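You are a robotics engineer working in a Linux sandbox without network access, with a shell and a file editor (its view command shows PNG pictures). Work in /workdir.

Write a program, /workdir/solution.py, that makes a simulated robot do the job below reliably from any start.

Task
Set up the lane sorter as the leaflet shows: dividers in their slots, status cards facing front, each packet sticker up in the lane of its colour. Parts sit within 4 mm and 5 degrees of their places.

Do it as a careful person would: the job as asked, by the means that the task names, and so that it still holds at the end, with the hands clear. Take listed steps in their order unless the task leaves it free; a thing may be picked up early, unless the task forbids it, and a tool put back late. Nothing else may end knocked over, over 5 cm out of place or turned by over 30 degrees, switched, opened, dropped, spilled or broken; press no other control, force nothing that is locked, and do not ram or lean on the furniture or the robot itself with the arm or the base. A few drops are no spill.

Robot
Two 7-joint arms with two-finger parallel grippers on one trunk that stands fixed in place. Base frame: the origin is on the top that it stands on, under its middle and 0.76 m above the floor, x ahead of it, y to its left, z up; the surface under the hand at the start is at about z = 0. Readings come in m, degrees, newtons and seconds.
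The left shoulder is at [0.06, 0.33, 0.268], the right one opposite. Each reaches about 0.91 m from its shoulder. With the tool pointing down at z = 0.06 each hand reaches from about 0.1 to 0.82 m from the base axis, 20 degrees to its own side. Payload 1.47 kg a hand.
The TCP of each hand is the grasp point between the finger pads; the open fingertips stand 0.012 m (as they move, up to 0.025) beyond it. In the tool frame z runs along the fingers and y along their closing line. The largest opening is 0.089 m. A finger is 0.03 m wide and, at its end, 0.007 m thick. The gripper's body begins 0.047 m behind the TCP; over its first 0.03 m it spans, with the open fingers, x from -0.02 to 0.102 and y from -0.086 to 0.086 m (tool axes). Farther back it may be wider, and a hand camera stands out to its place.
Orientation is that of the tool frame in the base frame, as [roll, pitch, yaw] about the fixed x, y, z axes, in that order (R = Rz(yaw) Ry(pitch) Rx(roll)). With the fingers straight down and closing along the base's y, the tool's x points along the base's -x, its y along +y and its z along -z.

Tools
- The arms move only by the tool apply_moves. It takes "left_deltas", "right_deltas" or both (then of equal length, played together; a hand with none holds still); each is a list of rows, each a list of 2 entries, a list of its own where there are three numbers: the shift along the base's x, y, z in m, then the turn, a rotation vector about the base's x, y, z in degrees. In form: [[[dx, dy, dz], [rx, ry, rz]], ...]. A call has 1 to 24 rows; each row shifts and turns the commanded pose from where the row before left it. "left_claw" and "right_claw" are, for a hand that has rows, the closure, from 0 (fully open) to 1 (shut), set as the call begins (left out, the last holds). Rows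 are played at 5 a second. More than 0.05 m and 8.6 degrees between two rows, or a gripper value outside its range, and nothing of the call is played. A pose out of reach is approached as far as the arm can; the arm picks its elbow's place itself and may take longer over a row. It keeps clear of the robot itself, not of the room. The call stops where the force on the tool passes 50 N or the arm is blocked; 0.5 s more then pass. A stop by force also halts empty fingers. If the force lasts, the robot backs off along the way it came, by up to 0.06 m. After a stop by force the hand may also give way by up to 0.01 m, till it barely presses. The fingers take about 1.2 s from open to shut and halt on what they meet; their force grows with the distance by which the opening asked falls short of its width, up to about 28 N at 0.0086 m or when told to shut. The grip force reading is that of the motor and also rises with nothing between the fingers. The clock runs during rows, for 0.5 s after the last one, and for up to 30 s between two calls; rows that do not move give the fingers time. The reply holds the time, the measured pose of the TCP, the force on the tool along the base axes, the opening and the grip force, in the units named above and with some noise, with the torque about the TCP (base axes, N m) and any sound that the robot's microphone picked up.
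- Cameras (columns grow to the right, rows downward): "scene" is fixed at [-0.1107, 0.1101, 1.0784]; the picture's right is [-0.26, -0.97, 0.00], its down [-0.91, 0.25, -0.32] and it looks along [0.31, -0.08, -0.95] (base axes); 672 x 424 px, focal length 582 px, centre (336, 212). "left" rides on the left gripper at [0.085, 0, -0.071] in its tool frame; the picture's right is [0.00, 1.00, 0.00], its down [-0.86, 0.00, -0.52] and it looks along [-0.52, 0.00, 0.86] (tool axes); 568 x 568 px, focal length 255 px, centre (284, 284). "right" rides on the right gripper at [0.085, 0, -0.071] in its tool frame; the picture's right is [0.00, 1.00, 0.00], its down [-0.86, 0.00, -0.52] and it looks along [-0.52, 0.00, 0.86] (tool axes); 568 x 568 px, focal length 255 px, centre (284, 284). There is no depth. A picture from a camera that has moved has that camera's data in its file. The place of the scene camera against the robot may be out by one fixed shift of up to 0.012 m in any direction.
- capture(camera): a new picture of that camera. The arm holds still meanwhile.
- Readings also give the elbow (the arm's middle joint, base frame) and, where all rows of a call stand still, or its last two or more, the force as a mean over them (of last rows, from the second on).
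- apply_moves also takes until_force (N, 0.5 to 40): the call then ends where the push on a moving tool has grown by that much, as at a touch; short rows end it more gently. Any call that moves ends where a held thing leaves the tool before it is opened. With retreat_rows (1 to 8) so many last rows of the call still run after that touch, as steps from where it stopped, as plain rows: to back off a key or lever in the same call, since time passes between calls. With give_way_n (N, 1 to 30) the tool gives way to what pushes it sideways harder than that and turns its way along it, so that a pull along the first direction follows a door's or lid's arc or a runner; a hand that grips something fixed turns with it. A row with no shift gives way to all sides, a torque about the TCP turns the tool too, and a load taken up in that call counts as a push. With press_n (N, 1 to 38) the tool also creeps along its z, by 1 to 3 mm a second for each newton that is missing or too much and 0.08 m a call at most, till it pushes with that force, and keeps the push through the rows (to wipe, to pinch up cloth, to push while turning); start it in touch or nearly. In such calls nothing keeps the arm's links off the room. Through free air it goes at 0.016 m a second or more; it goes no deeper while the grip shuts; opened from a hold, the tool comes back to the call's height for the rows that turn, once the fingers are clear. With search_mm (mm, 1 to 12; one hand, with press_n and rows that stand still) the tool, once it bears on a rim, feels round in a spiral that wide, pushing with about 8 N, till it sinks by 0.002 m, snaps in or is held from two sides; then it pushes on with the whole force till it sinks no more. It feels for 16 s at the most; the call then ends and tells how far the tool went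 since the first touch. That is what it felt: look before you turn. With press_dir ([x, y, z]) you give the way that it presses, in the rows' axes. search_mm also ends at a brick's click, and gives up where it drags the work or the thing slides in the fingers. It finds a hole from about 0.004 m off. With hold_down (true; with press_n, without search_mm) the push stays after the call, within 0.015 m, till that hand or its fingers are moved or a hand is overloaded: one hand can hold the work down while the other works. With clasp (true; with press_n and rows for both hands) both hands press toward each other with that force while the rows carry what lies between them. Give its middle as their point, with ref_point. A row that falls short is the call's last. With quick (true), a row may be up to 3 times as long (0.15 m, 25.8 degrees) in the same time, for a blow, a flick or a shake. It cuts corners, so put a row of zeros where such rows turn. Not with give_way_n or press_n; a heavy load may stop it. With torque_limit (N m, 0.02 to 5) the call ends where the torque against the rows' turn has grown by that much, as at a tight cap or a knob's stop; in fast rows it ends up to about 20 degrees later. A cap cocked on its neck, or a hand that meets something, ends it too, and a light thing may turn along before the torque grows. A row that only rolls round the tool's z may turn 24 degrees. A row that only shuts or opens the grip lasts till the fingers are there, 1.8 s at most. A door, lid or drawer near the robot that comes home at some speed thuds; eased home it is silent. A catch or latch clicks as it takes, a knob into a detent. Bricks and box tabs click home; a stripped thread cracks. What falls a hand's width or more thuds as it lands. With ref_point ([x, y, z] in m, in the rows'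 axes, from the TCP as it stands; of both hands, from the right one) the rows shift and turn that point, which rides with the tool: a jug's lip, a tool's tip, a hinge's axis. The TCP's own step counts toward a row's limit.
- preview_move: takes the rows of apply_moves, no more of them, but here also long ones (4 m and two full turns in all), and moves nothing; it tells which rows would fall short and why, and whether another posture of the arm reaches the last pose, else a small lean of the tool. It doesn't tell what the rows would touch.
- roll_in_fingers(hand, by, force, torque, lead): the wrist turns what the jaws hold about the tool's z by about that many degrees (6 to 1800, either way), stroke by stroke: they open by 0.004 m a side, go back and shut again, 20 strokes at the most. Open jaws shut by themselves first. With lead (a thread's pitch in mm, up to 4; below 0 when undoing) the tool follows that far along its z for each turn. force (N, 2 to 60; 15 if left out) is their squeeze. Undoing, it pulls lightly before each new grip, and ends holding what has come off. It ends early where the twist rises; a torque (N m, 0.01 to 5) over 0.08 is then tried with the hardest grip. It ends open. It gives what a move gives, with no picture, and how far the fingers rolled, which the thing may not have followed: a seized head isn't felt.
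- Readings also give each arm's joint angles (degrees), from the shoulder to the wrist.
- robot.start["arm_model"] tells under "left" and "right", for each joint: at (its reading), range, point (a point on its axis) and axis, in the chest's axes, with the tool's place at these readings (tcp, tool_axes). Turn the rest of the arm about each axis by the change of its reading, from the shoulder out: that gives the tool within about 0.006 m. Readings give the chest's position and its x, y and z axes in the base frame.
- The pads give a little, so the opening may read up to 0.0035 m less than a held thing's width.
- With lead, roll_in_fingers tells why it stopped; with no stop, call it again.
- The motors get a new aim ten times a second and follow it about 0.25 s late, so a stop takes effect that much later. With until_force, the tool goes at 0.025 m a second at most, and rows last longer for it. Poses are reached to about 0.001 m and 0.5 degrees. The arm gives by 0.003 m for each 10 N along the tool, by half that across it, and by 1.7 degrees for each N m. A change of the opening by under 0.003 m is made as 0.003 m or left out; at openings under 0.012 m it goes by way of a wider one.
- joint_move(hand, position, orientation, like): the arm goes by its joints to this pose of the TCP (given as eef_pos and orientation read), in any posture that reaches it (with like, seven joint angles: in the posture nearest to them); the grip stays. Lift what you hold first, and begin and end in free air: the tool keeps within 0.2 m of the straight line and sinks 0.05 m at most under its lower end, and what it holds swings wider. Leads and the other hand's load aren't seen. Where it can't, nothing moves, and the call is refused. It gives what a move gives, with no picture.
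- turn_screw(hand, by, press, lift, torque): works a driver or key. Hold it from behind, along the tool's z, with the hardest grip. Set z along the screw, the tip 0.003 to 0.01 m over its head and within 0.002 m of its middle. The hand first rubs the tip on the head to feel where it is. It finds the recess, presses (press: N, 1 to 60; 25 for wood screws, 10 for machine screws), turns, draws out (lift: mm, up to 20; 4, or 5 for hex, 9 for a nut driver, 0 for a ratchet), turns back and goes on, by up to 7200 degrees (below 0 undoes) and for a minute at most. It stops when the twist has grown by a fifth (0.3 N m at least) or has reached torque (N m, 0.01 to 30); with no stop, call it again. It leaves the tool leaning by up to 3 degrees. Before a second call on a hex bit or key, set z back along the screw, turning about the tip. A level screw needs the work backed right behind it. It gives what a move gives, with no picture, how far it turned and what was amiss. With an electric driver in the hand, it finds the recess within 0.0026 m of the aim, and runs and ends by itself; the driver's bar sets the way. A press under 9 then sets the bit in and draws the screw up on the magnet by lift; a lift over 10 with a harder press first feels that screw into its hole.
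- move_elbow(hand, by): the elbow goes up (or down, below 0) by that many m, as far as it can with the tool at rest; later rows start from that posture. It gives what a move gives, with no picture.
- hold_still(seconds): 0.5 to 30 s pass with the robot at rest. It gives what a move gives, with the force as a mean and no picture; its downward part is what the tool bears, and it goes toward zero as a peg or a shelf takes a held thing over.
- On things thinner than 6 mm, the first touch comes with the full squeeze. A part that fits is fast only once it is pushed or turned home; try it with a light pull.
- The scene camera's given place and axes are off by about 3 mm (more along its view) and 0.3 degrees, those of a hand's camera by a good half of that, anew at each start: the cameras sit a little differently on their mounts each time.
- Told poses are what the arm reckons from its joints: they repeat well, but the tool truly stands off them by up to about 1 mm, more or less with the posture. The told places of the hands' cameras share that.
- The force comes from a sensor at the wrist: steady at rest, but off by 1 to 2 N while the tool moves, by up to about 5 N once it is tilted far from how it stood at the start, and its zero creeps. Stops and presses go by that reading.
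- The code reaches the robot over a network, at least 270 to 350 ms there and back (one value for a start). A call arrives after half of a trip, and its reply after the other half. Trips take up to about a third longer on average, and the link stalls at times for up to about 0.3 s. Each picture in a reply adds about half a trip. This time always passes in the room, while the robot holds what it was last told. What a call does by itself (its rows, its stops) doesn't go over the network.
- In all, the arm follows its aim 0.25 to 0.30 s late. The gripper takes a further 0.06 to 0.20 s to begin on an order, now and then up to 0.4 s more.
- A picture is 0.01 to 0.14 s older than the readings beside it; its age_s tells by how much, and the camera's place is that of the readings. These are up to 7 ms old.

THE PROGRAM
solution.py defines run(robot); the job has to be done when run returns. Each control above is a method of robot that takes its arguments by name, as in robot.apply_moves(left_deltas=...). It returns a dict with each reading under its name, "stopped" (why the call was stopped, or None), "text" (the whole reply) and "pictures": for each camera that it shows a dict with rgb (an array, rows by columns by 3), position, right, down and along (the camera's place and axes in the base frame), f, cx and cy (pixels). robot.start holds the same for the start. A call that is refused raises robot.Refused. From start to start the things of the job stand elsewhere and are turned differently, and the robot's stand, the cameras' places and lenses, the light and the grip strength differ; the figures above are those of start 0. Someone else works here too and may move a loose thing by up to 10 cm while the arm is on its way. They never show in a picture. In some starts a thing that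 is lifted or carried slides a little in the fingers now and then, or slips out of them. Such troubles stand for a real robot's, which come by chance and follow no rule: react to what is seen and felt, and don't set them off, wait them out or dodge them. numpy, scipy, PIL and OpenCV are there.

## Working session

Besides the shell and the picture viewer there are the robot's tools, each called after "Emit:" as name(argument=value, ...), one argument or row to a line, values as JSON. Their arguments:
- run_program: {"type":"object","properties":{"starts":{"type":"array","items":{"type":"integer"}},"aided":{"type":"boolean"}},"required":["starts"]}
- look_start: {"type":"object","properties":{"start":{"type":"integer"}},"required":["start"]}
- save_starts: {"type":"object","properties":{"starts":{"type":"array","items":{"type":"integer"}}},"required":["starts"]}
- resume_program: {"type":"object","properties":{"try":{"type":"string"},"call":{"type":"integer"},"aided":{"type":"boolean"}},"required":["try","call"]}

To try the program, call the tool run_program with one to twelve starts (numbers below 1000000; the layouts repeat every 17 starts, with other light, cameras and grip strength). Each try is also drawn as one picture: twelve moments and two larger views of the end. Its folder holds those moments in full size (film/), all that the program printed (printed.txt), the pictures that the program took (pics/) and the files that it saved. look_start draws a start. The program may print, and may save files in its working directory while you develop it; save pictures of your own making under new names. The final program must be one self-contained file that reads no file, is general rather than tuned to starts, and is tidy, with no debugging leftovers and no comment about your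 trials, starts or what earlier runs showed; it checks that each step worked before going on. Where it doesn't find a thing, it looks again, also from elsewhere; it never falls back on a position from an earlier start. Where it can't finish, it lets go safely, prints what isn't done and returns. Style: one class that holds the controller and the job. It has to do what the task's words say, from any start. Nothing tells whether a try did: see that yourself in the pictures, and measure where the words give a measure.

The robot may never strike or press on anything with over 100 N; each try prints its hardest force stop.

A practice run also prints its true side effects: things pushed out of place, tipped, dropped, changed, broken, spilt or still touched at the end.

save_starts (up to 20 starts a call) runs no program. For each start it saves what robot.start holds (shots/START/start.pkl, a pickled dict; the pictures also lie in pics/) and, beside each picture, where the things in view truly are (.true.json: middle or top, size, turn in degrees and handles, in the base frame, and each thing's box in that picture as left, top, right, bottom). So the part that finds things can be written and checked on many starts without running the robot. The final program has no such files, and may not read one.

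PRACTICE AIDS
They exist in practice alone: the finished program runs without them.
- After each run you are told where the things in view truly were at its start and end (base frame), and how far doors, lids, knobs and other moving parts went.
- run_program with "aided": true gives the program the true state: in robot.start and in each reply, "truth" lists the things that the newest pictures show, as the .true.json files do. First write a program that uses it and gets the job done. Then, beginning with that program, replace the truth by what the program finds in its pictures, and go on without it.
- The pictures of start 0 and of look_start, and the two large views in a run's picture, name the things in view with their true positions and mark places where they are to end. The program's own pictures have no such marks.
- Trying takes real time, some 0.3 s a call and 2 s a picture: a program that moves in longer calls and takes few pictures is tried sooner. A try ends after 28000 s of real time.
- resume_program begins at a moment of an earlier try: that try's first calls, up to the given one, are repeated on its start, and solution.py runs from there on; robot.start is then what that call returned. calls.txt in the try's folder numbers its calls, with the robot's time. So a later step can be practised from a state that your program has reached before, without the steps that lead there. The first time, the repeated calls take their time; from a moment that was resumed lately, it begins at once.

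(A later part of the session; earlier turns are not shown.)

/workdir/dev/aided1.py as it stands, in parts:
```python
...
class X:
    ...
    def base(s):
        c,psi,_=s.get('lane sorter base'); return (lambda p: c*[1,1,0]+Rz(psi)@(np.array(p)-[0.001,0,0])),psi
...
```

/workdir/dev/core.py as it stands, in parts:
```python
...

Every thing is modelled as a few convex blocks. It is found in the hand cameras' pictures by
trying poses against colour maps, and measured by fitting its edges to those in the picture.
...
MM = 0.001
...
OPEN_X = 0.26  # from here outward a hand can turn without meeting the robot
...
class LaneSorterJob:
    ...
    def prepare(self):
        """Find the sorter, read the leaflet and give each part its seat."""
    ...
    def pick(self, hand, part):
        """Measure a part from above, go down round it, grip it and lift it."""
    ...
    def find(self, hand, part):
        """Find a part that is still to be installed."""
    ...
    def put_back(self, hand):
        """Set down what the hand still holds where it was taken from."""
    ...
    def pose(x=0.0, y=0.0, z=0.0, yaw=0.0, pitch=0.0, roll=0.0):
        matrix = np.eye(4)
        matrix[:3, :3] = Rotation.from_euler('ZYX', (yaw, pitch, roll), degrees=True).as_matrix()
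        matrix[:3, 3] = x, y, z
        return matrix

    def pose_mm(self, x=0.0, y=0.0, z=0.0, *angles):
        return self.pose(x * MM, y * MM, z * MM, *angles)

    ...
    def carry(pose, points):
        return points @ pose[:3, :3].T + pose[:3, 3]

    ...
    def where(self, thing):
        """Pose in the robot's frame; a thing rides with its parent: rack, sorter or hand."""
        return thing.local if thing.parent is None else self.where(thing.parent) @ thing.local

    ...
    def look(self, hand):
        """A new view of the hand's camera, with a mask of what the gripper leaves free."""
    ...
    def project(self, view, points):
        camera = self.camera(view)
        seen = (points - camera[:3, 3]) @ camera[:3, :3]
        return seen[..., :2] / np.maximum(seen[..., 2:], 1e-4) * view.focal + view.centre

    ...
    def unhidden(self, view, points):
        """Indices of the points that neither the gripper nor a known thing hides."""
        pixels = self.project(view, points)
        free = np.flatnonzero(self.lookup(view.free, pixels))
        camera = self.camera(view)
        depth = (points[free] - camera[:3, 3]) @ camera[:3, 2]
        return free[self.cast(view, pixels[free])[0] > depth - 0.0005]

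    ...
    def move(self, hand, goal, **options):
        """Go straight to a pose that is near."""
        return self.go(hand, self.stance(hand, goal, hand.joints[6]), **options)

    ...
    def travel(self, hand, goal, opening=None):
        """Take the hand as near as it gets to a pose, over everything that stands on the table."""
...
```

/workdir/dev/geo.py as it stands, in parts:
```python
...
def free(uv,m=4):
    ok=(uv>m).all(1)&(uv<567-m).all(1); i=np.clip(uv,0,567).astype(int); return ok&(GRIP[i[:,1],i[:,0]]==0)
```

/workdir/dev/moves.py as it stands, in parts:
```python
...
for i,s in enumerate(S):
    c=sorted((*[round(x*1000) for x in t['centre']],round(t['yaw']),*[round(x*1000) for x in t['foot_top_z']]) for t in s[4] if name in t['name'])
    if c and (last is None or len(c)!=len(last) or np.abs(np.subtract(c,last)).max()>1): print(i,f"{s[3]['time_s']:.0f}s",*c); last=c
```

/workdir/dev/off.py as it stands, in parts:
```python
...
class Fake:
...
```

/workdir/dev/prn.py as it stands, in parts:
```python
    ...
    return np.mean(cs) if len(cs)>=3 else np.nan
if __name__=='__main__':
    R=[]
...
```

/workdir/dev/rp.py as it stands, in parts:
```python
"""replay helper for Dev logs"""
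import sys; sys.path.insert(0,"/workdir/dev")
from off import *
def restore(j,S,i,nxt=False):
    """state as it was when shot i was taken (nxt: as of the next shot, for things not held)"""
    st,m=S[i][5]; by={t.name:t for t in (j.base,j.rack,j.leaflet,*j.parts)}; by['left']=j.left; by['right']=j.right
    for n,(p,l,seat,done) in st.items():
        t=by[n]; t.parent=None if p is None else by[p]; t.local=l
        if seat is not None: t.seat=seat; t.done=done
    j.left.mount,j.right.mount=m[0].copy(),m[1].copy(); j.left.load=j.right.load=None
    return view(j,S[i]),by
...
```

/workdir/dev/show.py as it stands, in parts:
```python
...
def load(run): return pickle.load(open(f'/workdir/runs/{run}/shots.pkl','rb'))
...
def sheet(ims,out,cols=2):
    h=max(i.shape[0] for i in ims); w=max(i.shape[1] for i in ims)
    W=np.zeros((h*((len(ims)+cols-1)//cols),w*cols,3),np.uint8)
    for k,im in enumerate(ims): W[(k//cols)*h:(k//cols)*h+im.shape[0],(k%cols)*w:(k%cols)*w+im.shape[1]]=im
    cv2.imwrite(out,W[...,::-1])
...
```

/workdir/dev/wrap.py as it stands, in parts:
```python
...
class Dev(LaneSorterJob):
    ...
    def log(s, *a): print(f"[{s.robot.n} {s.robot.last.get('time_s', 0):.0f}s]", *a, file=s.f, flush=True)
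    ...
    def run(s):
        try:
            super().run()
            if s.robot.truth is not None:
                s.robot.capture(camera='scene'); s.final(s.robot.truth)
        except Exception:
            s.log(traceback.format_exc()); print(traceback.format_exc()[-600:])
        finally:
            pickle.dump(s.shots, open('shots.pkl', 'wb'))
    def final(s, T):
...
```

View /workdir/view/a.png

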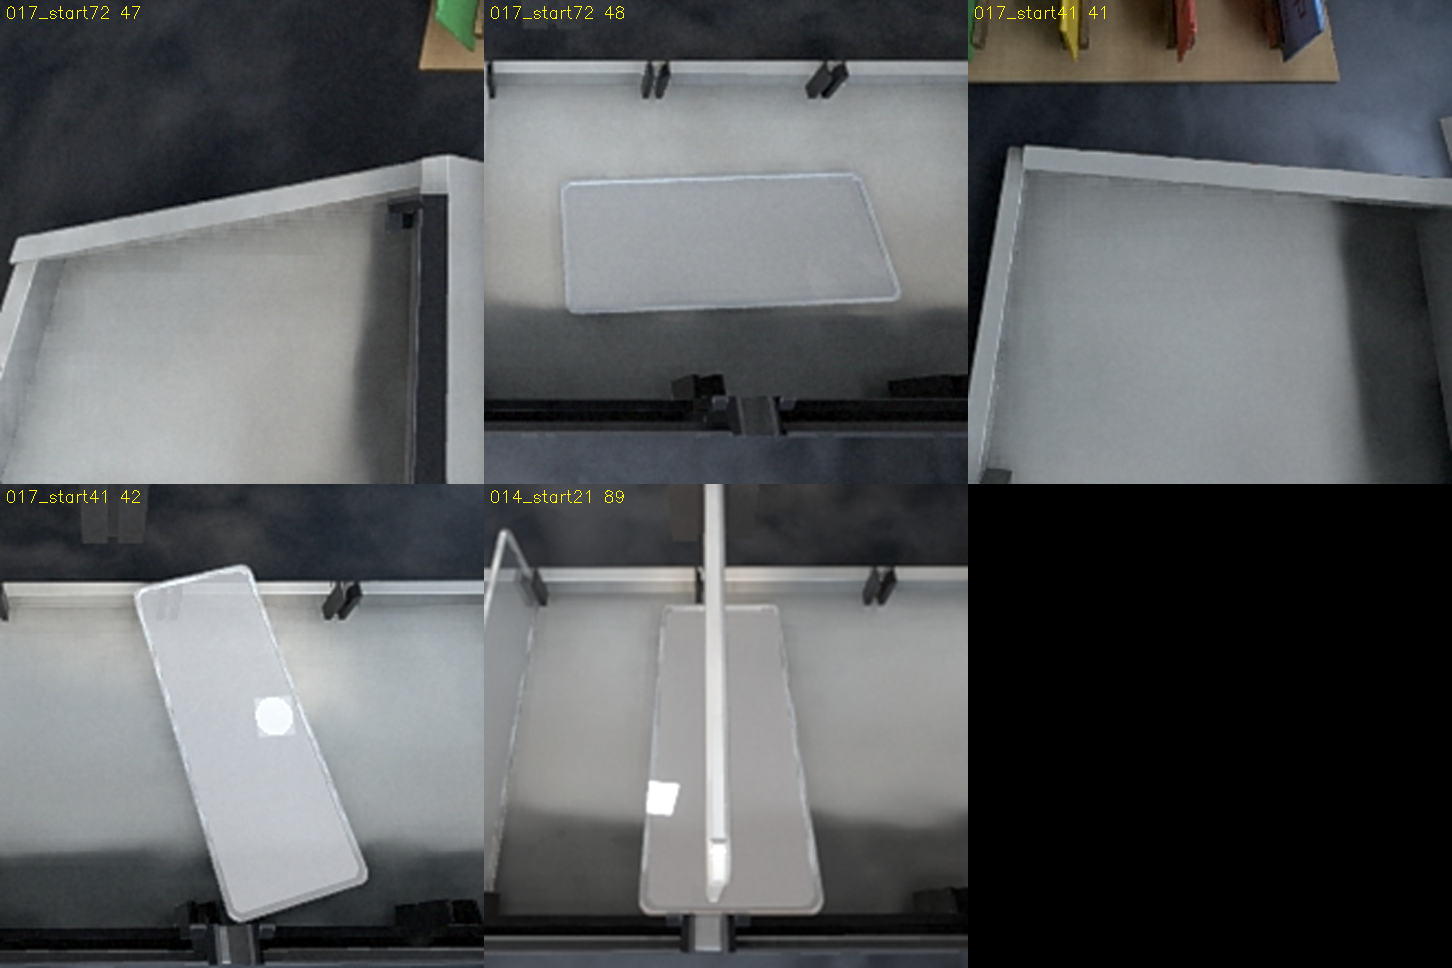

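```bash
cd /workdir; cp dev/core.py dev/core_v2.py; cat > dev/drop1.py <<'E'

class Drop(Dev):
    def run(s):
        rng = np.random.default_rng(int(abs(s.robot.start['left_eef_pos'][0]) * 1e5) + int(s.robot.start['pictures']['left']['rgb'].sum() % 1000))
        try:
            s.prepare(); h = s.left; s.find(h, s.dividers[0])
            B = s.base.local; spots = [rng.uniform(-130, -50), rng.uniform(20, 120), rng.uniform(190, 290)]
            todo = [(d, y) for d, y in zip(s.dividers, spots)]
            for part, y in todo:
                try: s.pick(h, part)
                except RuntimeError as e:
                    s.log('skip', e); s.put_back(h); continue
                g = B @ s.pose_mm(rng.uniform(-15, 15), y, 220, 180 + rng.uniform(-10, 10))
                try:
                    s.travel(h, g); s.move(h, g @ s.pose(0, 0, 0, 0, rng.uniform(-25, 25), rng.uniform(-15, 15)))
                except RuntimeError as e: s.log('slip', e)
                h.load = None; part.parent = part.local = None
                s.move(h, s.pose(y=-0.04) @ g, opening=0.089)
                x, y = h.local[:2, 3]
                for yaw in (210, 120, 30):
                    s.travel(h, s.pose(max(x, OPEN_X), y, 0.25, yaw)); s.look(h); s.shots[-1][0] = 'fallen'
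        except Exception:
            s.log(traceback.format_exc()); print(traceback.format_exc()[-600:])
        finally:
            pickle.dump(s.shots, open('shots.pkl', 'wb'))


def run(robot):
    Drop(robot).run()
E
cat dev/core.py dev/wrap.py dev/drop1.py > solution.py
```

```text
(no output)
```

Emit:
run_program(
  starts=[0,1,2,3,5,7,8,9],
  aided=true,
)

```text
start 0: the program ran to its end; ended at 214 s after 149 calls; force stops 0; side effects: none; picture: runs/018_start0/film.png
truly, at the start (base frame, m): lane sorter base middle [0.199, -0.021, 0.053], turned -92.0 degrees; short lane divider middle [0.301, 0.411, 0.042], turned -90.0 degrees; short lane divider middle [0.3, 0.366, 0.042], turned -90.0 degrees; short lane divider middle [0.3, 0.321, 0.042], turned -90.0 degrees; yellow status card middle [0.275, 0.248, 0.039], turned -90.0 degrees; blue status card middle [0.375, 0.247, 0.039], turned -90.0 degrees; green status card middle [0.225, 0.248, 0.039], turned -90.0 degrees; red status card middle [0.325, 0.247, 0.039], turned -90.0 degrees; yellow-stickered packet middle [0.404, -0.418, 0.024], turned -83.0 degrees; blue-stickered packet middle [0.238, -0.353, 0.02], turned -83.0 degrees; green-stickered packet middle [0.249, -0.438, 0.022], turned -83.0 degrees; red-stickered packet middle [0.393, -0.333, 0.027], turned -83.0 degrees; lane sorter leaflet middle [0.504, -0.038, 0.133], turned -92.0 degrees; divider rack middle [0.3, 0.316, 0.014], turned -90.0 degrees; status card middle [0.602, 0.378, 0.033], turned -91.0 degrees; left end divider middle [0.445, 0.494, 0.045], turned -91.0 degrees
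truly, at the end (base frame, m): lane sorter base middle [0.199, -0.021, 0.053], turned -92.0 degrees; short lane divider middle [0.151, 0.111, 0.026], turned 178.0 degrees; short lane divider middle [0.171, 0.052, 0.032], turned 156.0 degrees; short lane divider middle [0.173, -0.167, 0.024], turned 178.0 degrees; yellow status card middle [0.275, 0.247, 0.039], turned -90.0 degrees; blue status card middle [0.375, 0.247, 0.039], turned -90.0 degrees; green status card middle [0.224, 0.247, 0.039], turned -90.0 degrees; red status card middle [0.325, 0.247, 0.039], turned -90.0 degrees; yellow-stickered packet middle [0.404, -0.418, 0.024], turned -83.0 degrees; blue-stickered packet middle [0.238, -0.353, 0.02], turned -83.0 degrees; green-stickered packet middle [0.249, -0.438, 0.022], turned -83.0 degrees; red-stickered packet middle [0.393, -0.333, 0.027], turned -83.0 degrees; divider rack middle [0.3, 0.315, 0.014], turned -90.0 degrees; lane sorter leaflet middle [0.504, -0.038, 0.133], turned -92.0 degrees; status card middle [0.388, -0.585, 0.033], turned -90.0 degrees; status card middle [0.188, -0.585, 0.033], turned -90.0 degrees
Lanes from left to right: yellow, blue, green, red

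start 1: the program ran to its end; ended at 214 s after 147 calls; force stops 0; side effects: none; picture: runs/018_start1/film.png
truly, at the start (base frame, m): lane sorter base middle [0.241, -0.033, 0.053], turned -101.0 degrees; short lane divider middle [0.257, 0.411, 0.042], turned -89.0 degrees; short lane divider middle [0.258, 0.366, 0.042], turned -89.0 degrees; short lane divider middle [0.258, 0.321, 0.042], turned -89.0 degrees; yellow status card middle [0.234, 0.248, 0.039], turned -89.0 degrees; blue status card middle [0.334, 0.249, 0.039], turned -89.0 degrees; green status card middle [0.184, 0.248, 0.039], turned -89.0 degrees; red status card middle [0.284, 0.249, 0.039], turned -89.0 degrees; yellow-stickered packet middle [0.403, -0.432, 0.024], turned -91.0 degrees; blue-stickered packet middle [0.249, -0.342, 0.02], turned -91.0 degrees; green-stickered packet middle [0.247, -0.428, 0.022], turned -91.0 degrees; red-stickered packet middle [0.405, -0.346, 0.027], turned -91.0 degrees; lane sorter leaflet middle [0.513, -0.041, 0.133], turned -93.0 degrees; packet tray middle [0.326, -0.387, 0.007], turned -91.0 degrees; divider rack middle [0.258, 0.316, 0.014], turned -89.0 degrees; crumpled green bag middle [0.74, -0.334, 0.03], turned -104.0 degrees
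truly, at the end (base frame, m): lane sorter base middle [0.241, -0.033, 0.053], turned -101.0 degrees; short lane divider middle [0.233, 0.145, 0.045], turned 42.0 degrees; short lane divider middle [0.21, -0.055, 0.016], turned 157.0 degrees; short lane divider middle [0.214, -0.168, 0.044], turned -88.0 degrees; yellow status card middle [0.234, 0.248, 0.039], turned -89.0 degrees; blue status card middle [0.334, 0.249, 0.039], turned -89.0 degrees; green status card middle [0.184, 0.247, 0.039], turned -89.0 degrees; red status card middle [0.284, 0.248, 0.039], turned -89.0 degrees; yellow-stickered packet middle [0.403, -0.432, 0.024], turned -91.0 degrees; blue-stickered packet middle [0.249, -0.342, 0.02], turned -91.0 degrees; green-stickered packet middle [0.247, -0.428, 0.022], turned -91.0 degrees; red-stickered packet middle [0.405, -0.346, 0.027], turned -91.0 degrees; divider rack middle [0.258, 0.316, 0.014], turned -89.0 degrees; lane sorter leaflet middle [0.513, -0.041, 0.133], turned -93.0 degrees; status card middle [0.388, -0.585, 0.033], turned -90.0 degrees; status card middle [0.188, -0.585, 0.033], turned -90.0 degrees
Lanes from left to right: yellow, blue, green, red

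start 2: the program ran to its end; ended at 230 s after 150 calls; force stops 0; side effects: none; picture: runs/018_start2/film.png
truly, at the start (base frame, m): lane sorter base middle [0.278, -0.149, 0.053], turned -83.0 degrees; short lane divider middle [0.273, 0.308, 0.042], turned -91.0 degrees; short lane divider middle [0.273, 0.263, 0.042], turned -91.0 degrees; short lane divider middle [0.272, 0.218, 0.042], turned -91.0 degrees; yellow status card middle [0.246, 0.145, 0.039], turned -91.0 degrees; blue status card middle [0.346, 0.144, 0.039], turned -91.0 degrees; green status card middle [0.196, 0.146, 0.039], turned -91.0 degrees; red status card middle [0.296, 0.144, 0.039], turned -91.0 degrees; yellow-stickered packet middle [0.457, -0.522, 0.024], turned -87.0 degrees; blue-stickered packet middle [0.297, -0.444, 0.02], turned -87.0 degrees; green-stickered packet middle [0.301, -0.53, 0.022], turned -87.0 degrees; red-stickered packet middle [0.452, -0.436, 0.027], turned -87.0 degrees; lane sorter leaflet middle [0.526, -0.121, 0.133], turned -95.0 degrees; packet tray middle [0.377, -0.483, 0.007], turned -87.0 degrees; status card middle [0.602, 0.279, 0.033], turned -91.0 degrees; divider rack middle [0.272, 0.213, 0.014], turned -91.0 degrees
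truly, at the end (base frame, m): lane sorter base middle [0.278, -0.149, 0.053], turned -83.0 degrees; short lane divider middle [0.234, 0.012, 0.049], turned 46.0 degrees; short lane divider middle [0.271, -0.102, 0.016], turned 166.0 degrees; short lane divider middle [0.283, -0.225, 0.03], turned 7.0 degrees; yellow status card middle [0.246, 0.144, 0.039], turned -91.0 degrees; blue status card middle [0.346, 0.143, 0.039], turned -91.0 degrees; green status card middle [0.196, 0.145, 0.039], turned -91.0 degrees; red status card middle [0.296, 0.144, 0.039], turned -91.0 degrees; yellow-stickered packet middle [0.457, -0.522, 0.024], turned -87.0 degrees; blue-stickered packet middle [0.297, -0.444, 0.02], turned -87.0 degrees; green-stickered packet middle [0.301, -0.53, 0.022], turned -87.0 degrees; red-stickered packet middle [0.452, -0.436, 0.027], turned -87.0 degrees; divider rack middle [0.272, 0.212, 0.014], turned -91.0 degrees; lane sorter leaflet middle [0.526, -0.121, 0.133], turned -95.0 degrees; packet tray middle [0.377, -0.483, 0.007], turned -87.0 degrees; status card middle [0.388, -0.685, 0.033], turned -90.0 degrees
Lanes from left to right: yellow, blue, green, red

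start 3: the program ran to its end; ended at 215 s after 146 calls; force stops 0; side effects: none; picture: runs/018_start3/film.png
truly, at the start (base frame, m): lane sorter base middle [0.314, 0.071, 0.053], turned -85.0 degrees; short lane divider middle [0.34, 0.505, 0.042], turned -90.0 degrees; short lane divider middle [0.34, 0.46, 0.042], turned -90.0 degrees; short lane divider middle [0.34, 0.415, 0.042], turned -90.0 degrees; yellow status card middle [0.315, 0.342, 0.039], turned -90.0 degrees; blue status card middle [0.415, 0.342, 0.039], turned -90.0 degrees; green status card middle [0.265, 0.342, 0.039], turned -90.0 degrees; red status card middle [0.365, 0.342, 0.039], turned -90.0 degrees; yellow-stickered packet middle [0.462, -0.339, 0.024], turned -97.0 degrees; blue-stickered packet middle [0.318, -0.235, 0.02], turned -97.0 degrees; green-stickered packet middle [0.308, -0.321, 0.022], turned -97.0 degrees; red-stickered packet middle [0.473, -0.254, 0.027], turned -97.0 degrees; lane sorter leaflet middle [0.549, 0.065, 0.133], turned -88.0 degrees; divider rack middle [0.34, 0.41, 0.014], turned -90.0 degrees; left end divider middle [0.495, 0.594, 0.045], turned -91.0 degrees; status card middle [0.652, 0.479, 0.033], turned -91.0 degrees
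truly, at the end (base frame, m): lane sorter base middle [0.314, 0.071, 0.053], turned -85.0 degrees; short lane divider middle [0.355, 0.28, 0.032], turned -84.0 degrees; short lane divider middle [0.31, 0.424, 0.028], turned -90.0 degrees; short lane divider middle [0.327, -0.083, 0.016], turned 162.0 degrees; yellow status card middle [0.315, 0.341, 0.039], turned -90.0 degrees; blue status card middle [0.415, 0.342, 0.039], turned -90.0 degrees; green status card middle [0.267, 0.339, 0.039], turned -90.0 degrees; red status card middle [0.367, 0.337, 0.039], turned -90.0 degrees; yellow-stickered packet middle [0.462, -0.339, 0.024], turned -97.0 degrees; blue-stickered packet middle [0.318, -0.235, 0.02], turned -97.0 degrees; green-stickered packet middle [0.308, -0.321, 0.022], turned -97.0 degrees; red-stickered packet middle [0.473, -0.254, 0.027], turned -97.0 degrees; divider rack middle [0.34, 0.409, 0.014], turned -90.0 degrees; lane sorter leaflet middle [0.549, 0.065, 0.133], turned -88.0 degrees; status card middle [0.238, -0.485, 0.033], turned -90.0 degrees; in-progress sign stand middle [0.299, -0.485, 0.026], turned -90.0 degrees
Lanes from left to right: yellow, blue, green, red

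start 5: the program ran to its end; ended at 207 s after 146 calls; force stops 0; side effects: none; picture: runs/018_start5/film.png
truly, at the start (base frame, m): lane sorter base middle [0.359, 0.014, 0.053], turned -98.0 degrees; short lane divider middle [0.34, 0.455, 0.042], turned -90.0 degrees; short lane divider middle [0.34, 0.41, 0.042], turned -90.0 degrees; short lane divider middle [0.34, 0.365, 0.042], turned -90.0 degrees; yellow status card middle [0.315, 0.292, 0.039], turned -90.0 degrees; blue status card middle [0.415, 0.292, 0.039], turned -90.0 degrees; green status card middle [0.265, 0.292, 0.039], turned -90.0 degrees; red status card middle [0.365, 0.292, 0.039], turned -90.0 degrees; yellow-stickered packet middle [0.465, -0.353, 0.024], turned -90.0 degrees; blue-stickered packet middle [0.309, -0.268, 0.02], turned -90.0 degrees; green-stickered packet middle [0.309, -0.354, 0.022], turned -90.0 degrees; red-stickered packet middle [0.465, -0.267, 0.027], turned -90.0 degrees; divider rack middle [0.34, 0.36, 0.014], turned -90.0 degrees; lane sorter leaflet middle [0.598, 0.031, 0.133], turned -90.0 degrees; status card middle [0.652, 0.428, 0.033], turned -91.0 degrees; left end divider middle [0.495, 0.544, 0.045], turned -91.0 degrees
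truly, at the end (base frame, m): lane sorter base middle [0.359, 0.014, 0.053], turned -98.0 degrees; short lane divider middle [0.328, 0.111, 0.034], turned 172.0 degrees; short lane divider middle [0.331, 0.045, 0.031], turned -125.0 degrees; short lane divider middle [0.347, -0.067, 0.041], turned -93.0 degrees; yellow status card middle [0.315, 0.292, 0.039], turned -90.0 degrees; blue status card middle [0.415, 0.292, 0.039], turned -90.0 degrees; green status card middle [0.265, 0.292, 0.039], turned -90.0 degrees; red status card middle [0.365, 0.292, 0.039], turned -90.0 degrees; yellow-stickered packet middle [0.465, -0.353, 0.024], turned -90.0 degrees; blue-stickered packet middle [0.309, -0.268, 0.02], turned -90.0 degrees; green-stickered packet middle [0.309, -0.354, 0.022], turned -90.0 degrees; red-stickered packet middle [0.465, -0.267, 0.027], turned -90.0 degrees; lane sorter leaflet middle [0.598, 0.031, 0.133], turned -90.0 degrees; divider rack middle [0.34, 0.36, 0.014], turned -90.0 degrees; status card middle [0.238, -0.535, 0.033], turned -90.0 degrees; in-progress sign stand middle [0.299, -0.535, 0.026], turned -90.0 degrees
Lanes from left to right: yellow, blue, green, red

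start 7: the program ran to its end; ended at 212 s after 149 calls; force stops 0; side effects: none; picture: runs/018_start7/film.png
truly, at the start (base frame, m): lane sorter base middle [0.364, -0.039, 0.053], turned -95.0 degrees; short lane divider middle [0.34, 0.405, 0.042], turned -90.0 degrees; short lane divider middle [0.34, 0.36, 0.042], turned -90.0 degrees; short lane divider middle [0.34, 0.315, 0.042], turned -90.0 degrees; yellow status card middle [0.315, 0.242, 0.039], turned -90.0 degrees; blue status card middle [0.415, 0.242, 0.039], turned -90.0 degrees; green status card middle [0.265, 0.242, 0.039], turned -90.0 degrees; red status card middle [0.365, 0.242, 0.039], turned -90.0 degrees; yellow-stickered packet middle [0.428, -0.419, 0.024], turned -81.0 degrees; blue-stickered packet middle [0.261, -0.357, 0.02], turned -81.0 degrees; green-stickered packet middle [0.274, -0.442, 0.022], turned -81.0 degrees; red-stickered packet middle [0.415, -0.333, 0.027], turned -81.0 degrees; divider rack middle [0.34, 0.31, 0.014], turned -90.0 degrees; lane sorter leaflet middle [0.581, -0.03, 0.133], turned -90.0 degrees; status card middle [0.652, 0.378, 0.033], turned -91.0 degrees; left end divider middle [0.495, 0.494, 0.045], turned -91.0 degrees
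truly, at the end (base frame, m): lane sorter base middle [0.364, -0.039, 0.053], turned -95.0 degrees; short lane divider middle [0.353, 0.181, 0.034], turned -91.0 degrees; short lane divider middle [0.369, -0.008, 0.041], turned 3.0 degrees; short lane divider middle [0.317, -0.218, 0.049], turned -46.0 degrees; yellow status card middle [0.315, 0.252, 0.039], turned -90.0 degrees; blue status card middle [0.415, 0.242, 0.039], turned -90.0 degrees; green status card middle [0.265, 0.242, 0.039], turned -90.0 degrees; red status card middle [0.365, 0.244, 0.039], turned -90.0 degrees; yellow-stickered packet middle [0.428, -0.419, 0.024], turned -81.0 degrees; blue-stickered packet middle [0.261, -0.357, 0.02], turned -81.0 degrees; green-stickered packet middle [0.274, -0.442, 0.022], turned -81.0 degrees; red-stickered packet middle [0.415, -0.333, 0.027], turned -81.0 degrees; divider rack middle [0.34, 0.31, 0.014], turned -90.0 degrees; lane sorter leaflet middle [0.581, -0.03, 0.133], turned -90.0 degrees; status card middle [0.238, -0.585, 0.033], turned -90.0 degrees; in-progress sign stand middle [0.299, -0.585, 0.026], turned -90.0 degrees
Lanes from left to right: yellow, blue, green, red

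start 8: the program ran to its end; ended at 219 s after 146 calls; force stops 0; side effects: none; picture: runs/018_start8/film.png
truly, at the start (base frame, m): lane sorter base middle [0.265, 0.018, 0.053], turned -136.0 degrees; short lane divider middle [0.34, 0.463, 0.042], turned -90.0 degrees; short lane divider middle [0.34, 0.418, 0.042], turned -90.0 degrees; short lane divider middle [0.34, 0.373, 0.042], turned -90.0 degrees; yellow status card middle [0.316, 0.299, 0.039], turned -90.0 degrees; blue status card middle [0.416, 0.3, 0.039], turned -90.0 degrees; green status card middle [0.266, 0.299, 0.039], turned -90.0 degrees; red status card middle [0.366, 0.3, 0.039], turned -90.0 degrees; yellow-stickered packet middle [0.411, -0.383, 0.024], turned -89.0 degrees; blue-stickered packet middle [0.254, -0.299, 0.02], turned -89.0 degrees; green-stickered packet middle [0.255, -0.385, 0.022], turned -89.0 degrees; red-stickered packet middle [0.41, -0.297, 0.027], turned -89.0 degrees; lane sorter leaflet middle [0.593, 0.002, 0.133], turned -91.0 degrees; divider rack middle [0.34, 0.368, 0.014], turned -90.0 degrees; packet tray middle [0.332, -0.341, 0.007], turned -89.0 degrees
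truly, at the end (base frame, m): lane sorter base middle [0.265, 0.018, 0.053], turned -136.0 degrees; short lane divider middle [0.453, 0.19, 0.017], turned -151.0 degrees; short lane divider middle [0.296, 0.05, 0.016], turned 109.0 degrees; short lane divider middle [0.17, -0.086, 0.049], turned -46.0 degrees; yellow status card middle [0.316, 0.299, 0.039], turned -90.0 degrees; blue status card middle [0.416, 0.3, 0.039], turned -90.0 degrees; green status card middle [0.266, 0.299, 0.039], turned -90.0 degrees; red status card middle [0.366, 0.3, 0.039], turned -90.0 degrees; yellow-stickered packet middle [0.411, -0.383, 0.024], turned -89.0 degrees; blue-stickered packet middle [0.254, -0.299, 0.02], turned -89.0 degrees; green-stickered packet middle [0.255, -0.385, 0.022], turned -89.0 degrees; red-stickered packet middle [0.41, -0.297, 0.027], turned -89.0 degrees; lane sorter leaflet middle [0.594, 0.002, 0.133], turned -91.0 degrees; divider rack middle [0.34, 0.367, 0.014], turned -90.0 degrees; status card middle [0.238, -0.535, 0.033], turned -90.0 degrees; status card middle [0.652, 0.429, 0.033], turned -91.0 degrees
Lanes from left to right: yellow, blue, green, red

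start 9: the program ran to its end; ended at 221 s after 156 calls; force stops 0; side effects: none; picture: runs/018_start9/film.png
truly, at the start (base frame, m): lane sorter base middle [0.271, 0.013, 0.053], turned 123.0 degrees; short lane divider middle [0.34, 0.455, 0.042], turned -90.0 degrees; short lane divider middle [0.34, 0.41, 0.042], turned -90.0 degrees; short lane divider middle [0.34, 0.365, 0.042], turned -90.0 degrees; yellow status card middle [0.315, 0.292, 0.039], turned -90.0 degrees; blue status card middle [0.415, 0.292, 0.039], turned -90.0 degrees; green status card middle [0.265, 0.292, 0.039], turned -90.0 degrees; red status card middle [0.365, 0.292, 0.039], turned -90.0 degrees; yellow-stickered packet middle [0.463, -0.357, 0.024], turned -90.0 degrees; blue-stickered packet middle [0.307, -0.271, 0.02], turned -90.0 degrees; green-stickered packet middle [0.307, -0.357, 0.022], turned -90.0 degrees; red-stickered packet middle [0.463, -0.271, 0.027], turned -90.0 degrees; divider rack middle [0.34, 0.36, 0.014], turned -90.0 degrees; status card middle [0.652, 0.428, 0.033], turned -91.0 degrees; left end divider middle [0.495, 0.544, 0.045], turned -91.0 degrees; lane sorter leaflet middle [0.581, 0.035, 0.133], turned -87.0 degrees
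truly, at the end (base frame, m): lane sorter base middle [0.271, 0.013, 0.053], turned 123.0 degrees; short lane divider middle [0.338, 0.371, 0.029], turned 89.0 degrees; short lane divider middle [0.318, -0.049, 0.043], turned 113.0 degrees; short lane divider middle [0.299, 0.018, 0.032], turned -143.0 degrees; yellow status card middle [0.315, 0.292, 0.039], turned -90.0 degrees; blue status card middle [0.415, 0.292, 0.039], turned -90.0 degrees; green status card middle [0.265, 0.292, 0.039], turned -90.0 degrees; red status card middle [0.365, 0.292, 0.039], turned -90.0 degrees; yellow-stickered packet middle [0.463, -0.357, 0.024], turned -90.0 degrees; blue-stickered packet middle [0.307, -0.271, 0.02], turned -90.0 degrees; green-stickered packet middle [0.307, -0.357, 0.022], turned -90.0 degrees; red-stickered packet middle [0.463, -0.271, 0.027], turned -90.0 degrees; packet tray middle [0.385, -0.314, 0.007], turned -90.0 degrees; lane sorter leaflet middle [0.581, 0.035, 0.133], turned -87.0 degrees; status card middle [0.438, -0.535, 0.033], turned -90.0 degrees; status card middle [0.238, -0.535, 0.033], turned -90.0 degrees
Lanes from left to right: yellow, blue, green, red
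```

```bash
cd /workdir; python - <<'E'
import sys; sys.path.insert(0,'dev')
from rp import *
ims=[]
for r in (0,1,2,3,5,7,8,9):
    S=load(f'018_start{r}'); F=[i for i,s in enumerate(S) if s[0]=='fallen']
    for i in F[::3]:
        im=gam(np.clip(S[i][2]['rgb'],0,255).astype(np.uint8),0.8)[0:400,60:508]
        ims.append(tag(np.ascontiguousarray(cv2.resize(im,None,fx=0.7,fy=0.7,interpolation=cv2.INTER_AREA)[::-1,::-1]),f'{r} {i}'))
sheet(ims,'/workdir/view/a.png',6)
E
```

```text
(no output)
```

View /workdir/view/a.png

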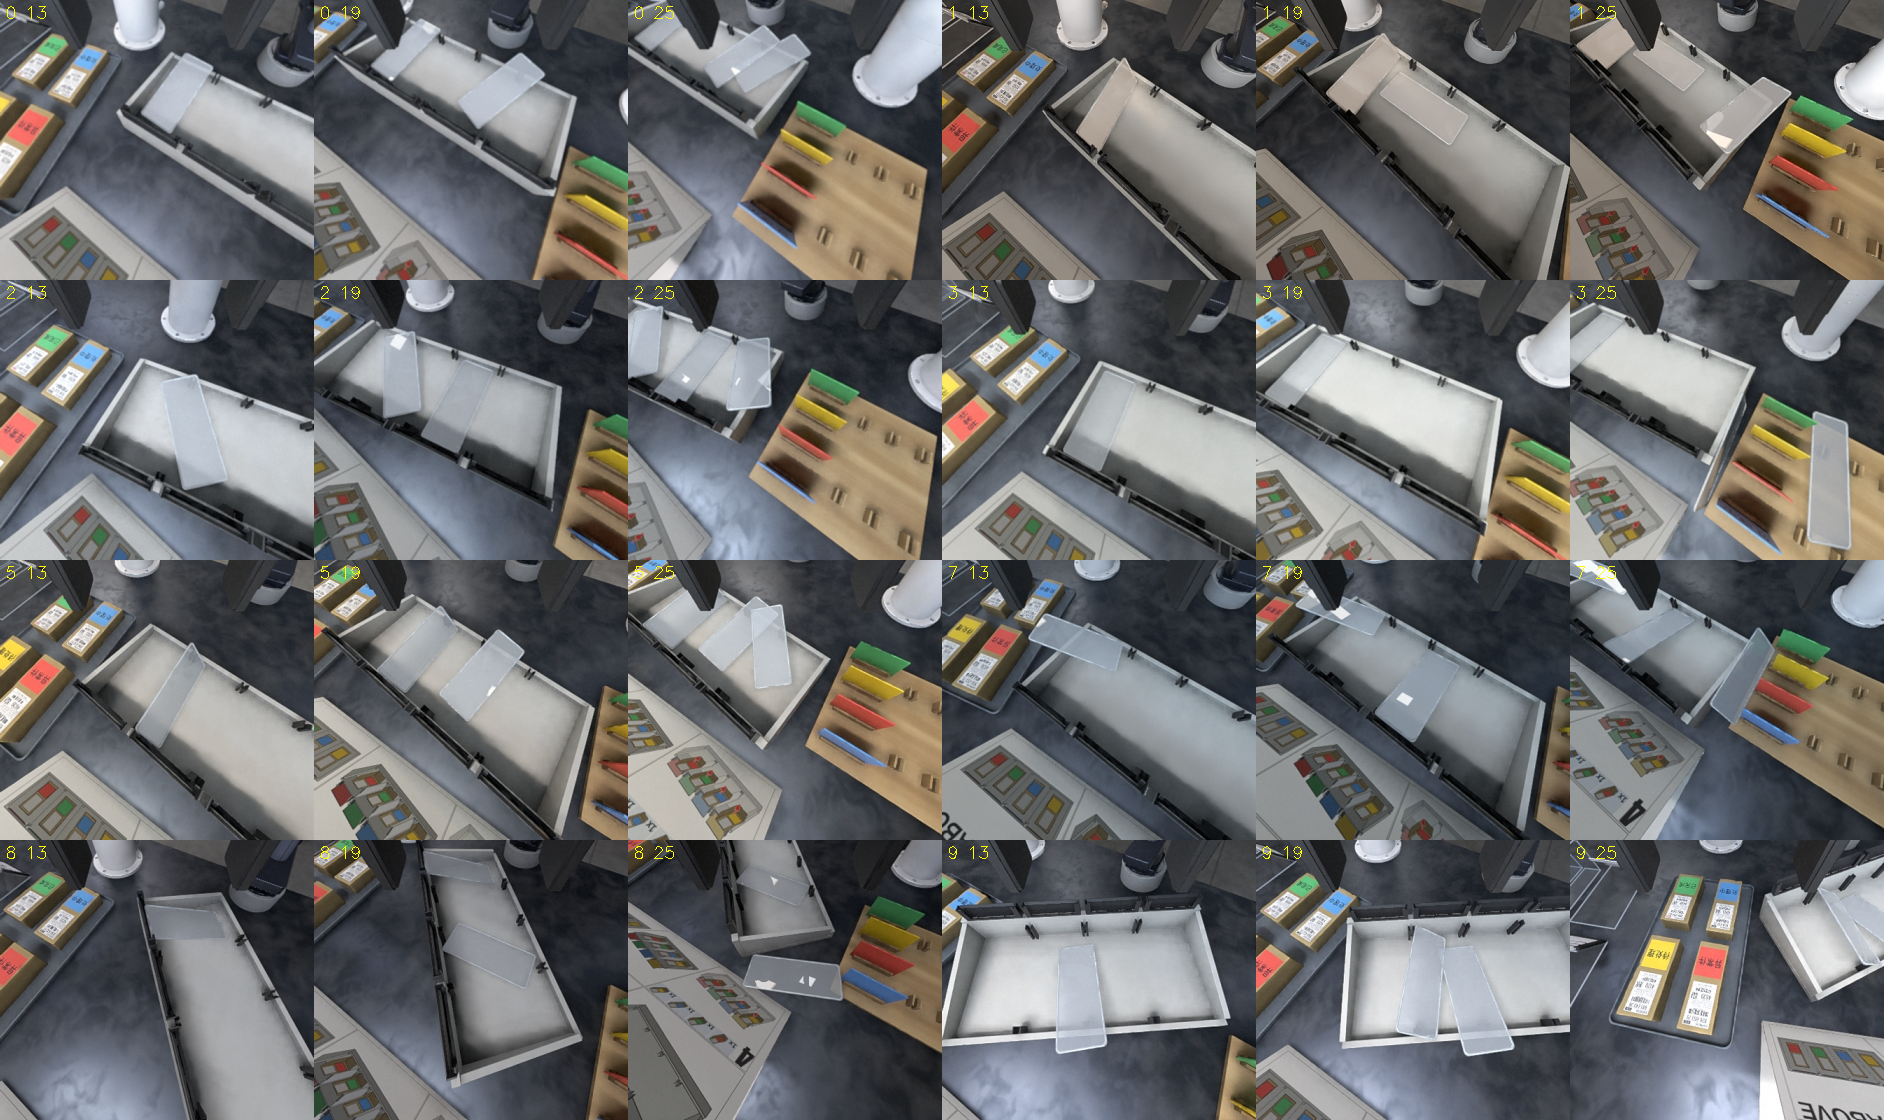

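```bash
cd /workdir; cat > dev/fall.py <<'E'
import sys; sys.path.insert(0,'/workdir/dev')
from rp import *
def cases():
    for r in (0,1,2,3,5,7,8,9):
        S=load(f'018_start{r}'); F=[i for i,s in enumerate(S) if s[0]=='fallen']; old=[]
        for k in range(0,len(F),3):
            T={tuple(t['centre']):t for i in F[k:k+3] for t in S[i][4] if t['name']=='short lane divider' and not (abs(t['centre'][2]-0.042)<0.0015 and t['tilt']<3)}
            new=[t for c,t in T.items() if all(np.linalg.norm(np.subtract(c,o))>0.012 for o in old)]
            old+=list(T)
            yield r,S,F[k:k+3],(new[0] if new else None),list(T.values())
if __name__=='__main__':
    for r,S,ids,t,_ in cases(): print(r,ids[0],t and (t['centre'],t['yaw'],t['tilt'],t['foot_top_z']),np.round(S[ids[0]][3]['left_eef_pos'],2))
E
python dev/fall.py; grep -h -E 'slip|skip' runs/018*/log.txt | cut -c1-150; nproc
```

```text
0 13 ([0.173, -0.167, 0.024], 178.0, 90, [0.014, 0.033]) [ 0.26 -0.17  0.25]
0 19 ([0.17, 0.055, 0.032], 156.0, 90, [0.014, 0.051]) [0.26 0.04 0.25]
0 25 ([0.151, 0.111, 0.026], 178.0, 87, [0.014, 0.038]) [0.26 0.21 0.25]
1 13 ([0.214, -0.168, 0.044], -88.0, 34, [0.014, 0.074]) [ 0.26 -0.17  0.25]
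1 19 ([0.21, -0.055, 0.016], 155.0, 90, [0.014, 0.017]) [ 0.26 -0.05  0.25]
1 25 ([0.233, 0.145, 0.045], 42.0, 104, [0.023, 0.067]) [0.28 0.13 0.25]
2 13 ([0.283, -0.225, 0.03], 7.0, 84, [0.014, 0.046]) [ 0.28 -0.28  0.25]
2 19 ([0.271, -0.102, 0.016], 166.0, 90, [0.014, 0.017]) [ 0.28 -0.08  0.25]
2 25 ([0.234, 0.012, 0.049], 46.0, 93, [0.028, 0.07]) [0.26 0.1  0.25]
3 13 ([0.327, -0.083, 0.016], 107.0, 90, [0.014, 0.017]) [ 0.33 -0.09  0.25]
3 19 ([0.31, 0.425, 0.028], -90.0, 72, [0.009, 0.047]) [0.3  0.14 0.25]
3 25 ([0.355, 0.28, 0.032], -84.0, 9, [0.0, 0.065]) [0.3  0.25 0.25]
5 13 ([0.347, -0.067, 0.041], -93.0, 36, [0.014, 0.069]) [ 0.35 -0.1   0.25]
5 19 ([0.331, 0.048, 0.031], -128.0, 77, [0.014, 0.048]) [0.37 0.04 0.25]
5 25 ([0.328, 0.111, 0.034], 172.0, 100, [0.014, 0.055]) [0.38 0.18 0.25]
7 13 ([0.317, -0.218, 0.049], -46.0, 97, [0.028, 0.071]) [ 0.37 -0.15  0.25]
7 19 ([0.369, -0.008, 0.042], 5.0, 93, [0.014, 0.069]) [ 0.38 -0.02  0.25]
7 25 ([0.353, 0.181, 0.034], -91.0, 42, [0.009, 0.059]) [0.39 0.16 0.25]
8 13 ([0.17, -0.086, 0.049], -46.0, 91, [0.014, 0.083]) [ 0.26 -0.1   0.25]
8 19 ([0.296, 0.05, 0.016], 108.0, 90, [0.014, 0.017]) [0.34 0.04 0.25]
8 25 ([0.453, 0.19, 0.017], -151.0, 72, [0.002, 0.031]) [0.45 0.17 0.25]
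9 13 ([0.3, 0.018, 0.032], -142.0, 90, [0.014, 0.05]) [0.26 0.03 0.25]
9 19 ([0.318, -0.049, 0.043], 113.0, 59, [0.023, 0.064]) [ 0.31 -0.07  0.25]
9 25 ([0.338, 0.371, 0.029], 89.0, 90, [0.027, 0.03]) [ 0.43 -0.24  0.25]
[100 153s] slip it slipped out of the fingers
[134 193s] slip it slipped out of the fingers
2
```

```bash
cd /workdir; cat > dev/fal2.py <<'E'
from fall import *
class J(LaneSorterJob):
    def strange_edges(self, view):
        """For each of eight directions, where an edge runs that no known thing accounts for."""
        shade = np.log(view.image + 25)
        slopes = [cv2.Sobel(shade, -1, *order, scale=1 / 8) for order in ((1, 0), (0, 1))]
        known = np.zeros((8, *view.free.shape), np.uint8)
        for thing in self.things():
            pose = self.where(thing)
            seen = self.unhidden(view, self.carry(pose, thing.points))
            starts, ends = (self.project(view, self.carry(pose, thing.points[seen] + step * thing.directions[seen]))
                            for step in (-2 * MM, 2 * MM))
            for start, end, way in zip(starts.round().astype(int), ends.round().astype(int), self.direction(ends - starts)):
                cv2.line(known[way], start, end, 1, 4)
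        maps = []
        for way in range(8):
            sin, cos = np.sin(way * np.pi / 8), np.cos(way * np.pi / 8)
            stroke = np.zeros((9, 9), np.float32)
            reach = np.round(4 * np.array([cos, sin])).astype(int)
            cv2.line(stroke, 4 - reach, 4 + reach, 1)
            stroke /= stroke.sum()
            across = np.linalg.norm(cv2.filter2D(slopes[1] * cos - slopes[0] * sin, -1, stroke), axis=-1)
            along = cv2.filter2D(np.linalg.norm(slopes[0] * cos + slopes[1] * sin, axis=-1), -1, stroke)
            edge = np.maximum(across - along - 0.5*cv2.GaussianBlur(across, (0, 0), 3), 0).astype(np.float32)
            edge /= edge + C
            explained = known[[way - 1, way, (way + 1) % 8]].any(0)
            edge[explained] = np.minimum(edge[explained], 0.25)
            edge[~view.free] = 0.15
            maps.append(edge)
        return maps

    def things(self): return [t for t in (self.base, self.rack, self.leaflet, *self.parts) if t.local is not None]

    @staticmethod
    def direction(steps):
        return np.round(np.arctan2(steps[..., 1], steps[..., 0]) * 8 / np.pi).astype(int) % 8

    def search_fallen(self, part, views, centre, half=0.2):
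        edges = [self.strange_edges(view) for view in views]; self.edges=edges
        long, short = 0.078, 0.0315
        along = np.linspace(-0.85, 0.85, 8); up = np.linspace(-0.7, 0.7, 4)
        points = np.array([(a * long, s * short) for s in (-1, 1) for a in along] + [(s * long, a * short) for s in (-1, 1) for a in up])
        side = np.r_[np.zeros(16, int), np.ones(8, int)]
        def poses(states):
            turns = Rotation.from_euler('ZYX', states[:, 3:], degrees=True).as_matrix()
            centres = states[:, :3].copy()
            centres[:, Z] += np.abs(turns[:, Z, :2]) @ (long, short)
            return turns, centres
        def score(states, maps):
            turns, centres = poses(states)
            spots = (centres[:, None] + points @ turns[:, :, :2].transpose(0, 2, 1))
            total = 0
            for view, each in zip(views, maps):
                pixels = self.project(view, spots)
                ways = self.direction(pixels[:, [7, 15, 19, 23]] - pixels[:, [0, 8, 16, 20]]).repeat((8, 8, 4, 4), 1)
                rows = np.clip(pixels[..., 1] + 0.5, 0, 567).astype(int); cols = np.clip(pixels[..., 0] + 0.5, 0, 567).astype(int)
                total = total + each[ways, rows, cols].mean(1)
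            return total / len(views)
        rng = np.random.default_rng(0)
        x, y = centre
        low, high = np.array([(x - half, y - half, 0, 0, -30, -90), (x + half, y + half, 0.03, 180, 30, 90)])
        states = rng.uniform(low, high, (N, 6))
        scale = np.array([MM, MM, MM, 0.7, 1, 2])
        for keep, radius in SCHED:
            disc = cv2.getStructuringElement(cv2.MORPH_ELLIPSE, (2 * radius + 1,) * 2)
            maps = [np.array([cv2.GaussianBlur(cv2.dilate(m, disc), (0, 0), 0.7 + radius / 2) for m in each]) for each in edges]
            scores = np.concatenate([score(chunk, maps) for chunk in np.array_split(states, len(states) // 5000 + 1)])
            states = states[np.argsort(-scores)[:keep]]
            for _ in range(ITER):
                trials = states + rng.normal(size=(M // keep, keep, 6)) * scale * (0.5 + radius) * rng.uniform(0.2,1.5,(M // keep, keep, 1))
                trials[0] = states
                trials[..., Z] = np.clip(trials[..., Z], 0, 0.04)
                scores = score(trials.reshape(-1, 6), maps).reshape(-1, keep)
                states = trials[scores.argmax(0), np.arange(keep)]
        scores = scores.max(0); o = np.argsort(-scores)
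        turns, centres = poses(states[o])
        return scores[o], turns, centres, states[o]
C=0.012; N=150000; SCHED=((1500,5),(300,3),(60,1),(20,0)); ITER=6; M=9000
def setup(S,ids):
    j=J(Fake(S[0][3])); vs=[restore(j,S,i)[0] for i in ids]
    for d in j.dividers:
        if d.local is not None and d.parent is not j.rack: d.local=None
    return j,vs
def rect(j,v,im,R,c,col,sc=1):
    p=j.project(v,c+np.array([(-.079,-.0325),(.079,-.0325),(.079,.0325),(-.079,.0325)])@R[:,:2].T)
    cv2.polylines(im,[((p+.5)*sc*4-2).astype(np.int32)],True,col,1,cv2.LINE_AA,2)
if __name__=='__main__':
    for r,S,ids,t,T in cases():
        j,vs=setup(S,ids); t0=time.time()
        sc,R,c,st=j.search_fallen(None,vs,np.array(S[ids[0]][3]['left_eef_pos'][:2]))
        d=[min(T,key=lambda t:np.linalg.norm(c[k]-t['centre'])) for k in range(len(c))]
        e=np.array([(c[k]-d[k]['centre'])*1000 for k in range(len(c))]); ok=np.linalg.norm(e,axis=1)<8
        tl=np.degrees(np.arccos(abs(R[0][2,1])))
        print(r,ids[0],f'{sc[0]:.2f}',e[0].round(1),'new' if d[0] is t else 'old',st[0,3:].round(),f"tilt {tl:.0f}/{min(d[0]['tilt'],180-d[0]['tilt'])}",'false',sc[~ok][:1],f'{time.time()-t0:.1f}s',flush=True)
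E
cd dev; python fal2.py
```

```text
0 13 0.78 [ 0.4 -2.1  3.3] new [175.  -8.  -2.] tilt 88/90 false [0.68] 3.9s
0 19 0.73 [ 0.3 -2.1  5. ] new [156. -13.  -2.] tilt 88/90 false [0.57] 3.7s
0 25 0.68 [ 1.8 -1.1  2.2] old [156. -13.   3.] tilt 87/90 false [] 3.5s
1 13 0.65 [  76.1 -118.3   -9.6] new [  -2.    2. -100.] tilt 11/34 false [0.65] 3.5s
1 19 0.77 [ 1.2 -0.9  3.1] new [83. -1.  6.] tilt 84/90 false [] 3.6s
1 25 0.74 [ 0.4 -0.1  2.3] new [163.   7. -12.] tilt 78/76 false [0.6] 3.5s
2 13 0.61 [-1.3  0.2  1.6] new [41.  7.  6.] tilt 85/84 false [0.6] 3.6s
2 19 0.66 [1.2 1.4 1. ] old [41.  7.  5.] tilt 85/84 false [0.56] 3.6s
2 25 0.58 [204.2 297.3  12.2] new [ 25.  23. -38.] tilt 55/87 false [0.58] 3.8s
3 13 0.68 [  46.8 -108.3   15.5] new [-7. -0. 84.] tilt 6/90 false [0.68] 4.4s
3 19 0.60 [ 36.8 154.1  31.3] old [95. -1. 96.] tilt 6/90 false [0.6] 4.0s
3 25 0.76 [-1.  -1.8  1.5] old [ 14.   3. -15.] tilt 75/72 false [] 3.5s
5 13 0.58 [ -23.8 -205.6  -15.8] new [-2.  5. 20.] tilt 70/36 false [0.58] 3.8s
5 19 0.72 [ 0.5 -0.2  3.4] new [168.  -6.   9.] tilt 81/77 false [0.59] 3.5s
5 25 0.68 [0.4 0.5 4. ] new [37. 10.  6.] tilt 84/80 false [0.63] 3.4s
7 13 0.69 [ 0.8 -0.5  3.4] new [102.  11.  -4.] tilt 86/83 false [0.61] 3.5s
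7 19 0.56 [1.1 0.2 1.9] new [175.  17.  -5.] tilt 86/87 false [0.53] 3.6s
7 25 0.70 [1.7 1.8 2.1] new [179.  -1.  48.] tilt 42/42 false [0.55] 3.7s
8 13 0.62 [ 102.5 -149.1   -3.9] new [-1.  5. 71.] tilt 20/89 false [0.62] 3.5s
8 19 0.62 [ 0.3 -0.   0.7] new [95.  1.  5.] tilt 85/90 false [] 4.6s
8 25 0.75 [0.3 0.1 2.9] new [112.  -2. -14.] tilt 76/72 false [] 3.6s
9 13 0.68 [0.3 1.4 3.3] new [ 37. -11.   2.] tilt 88/90 false [] 3.7s
9 19 0.62 [1.8 0.7 2.7] old [ 37. -12.   3.] tilt 87/90 false [0.57] 4.1s
9 25 0.71 [  52.7 -184.6    7.6] old [ 181.    4. -106.] tilt 17/59 false [0.71] 3.7s
```

```bash
cd /workdir/dev; cat > fal3.py <<'E'
from fal2 import *
ims=[]
for r,S,ids,t,T in cases():
    if (r,ids[0]) not in ((1,13),(3,13),(8,13)): continue
    j,vs=setup(S,ids)
    sc,R,c,st=j.search_fallen(None,vs,np.array(S[ids[0]][3]['left_eef_pos'][:2]))
    for k,v in enumerate(vs):
        im=gam(np.clip(v.image,0,255).astype(np.uint8),0.8) if k!=1 else np.repeat((np.max(j.edges[k],0)*255).astype(np.uint8)[...,None],3,2)
        im=np.ascontiguousarray(im); rect(j,v,im,R[0],c[0],(255,0,0)); ims.append(im[:460])
sheet(ims,'/workdir/view/a.png',3)
E
python fal3.py
```

```text
(no output)
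```

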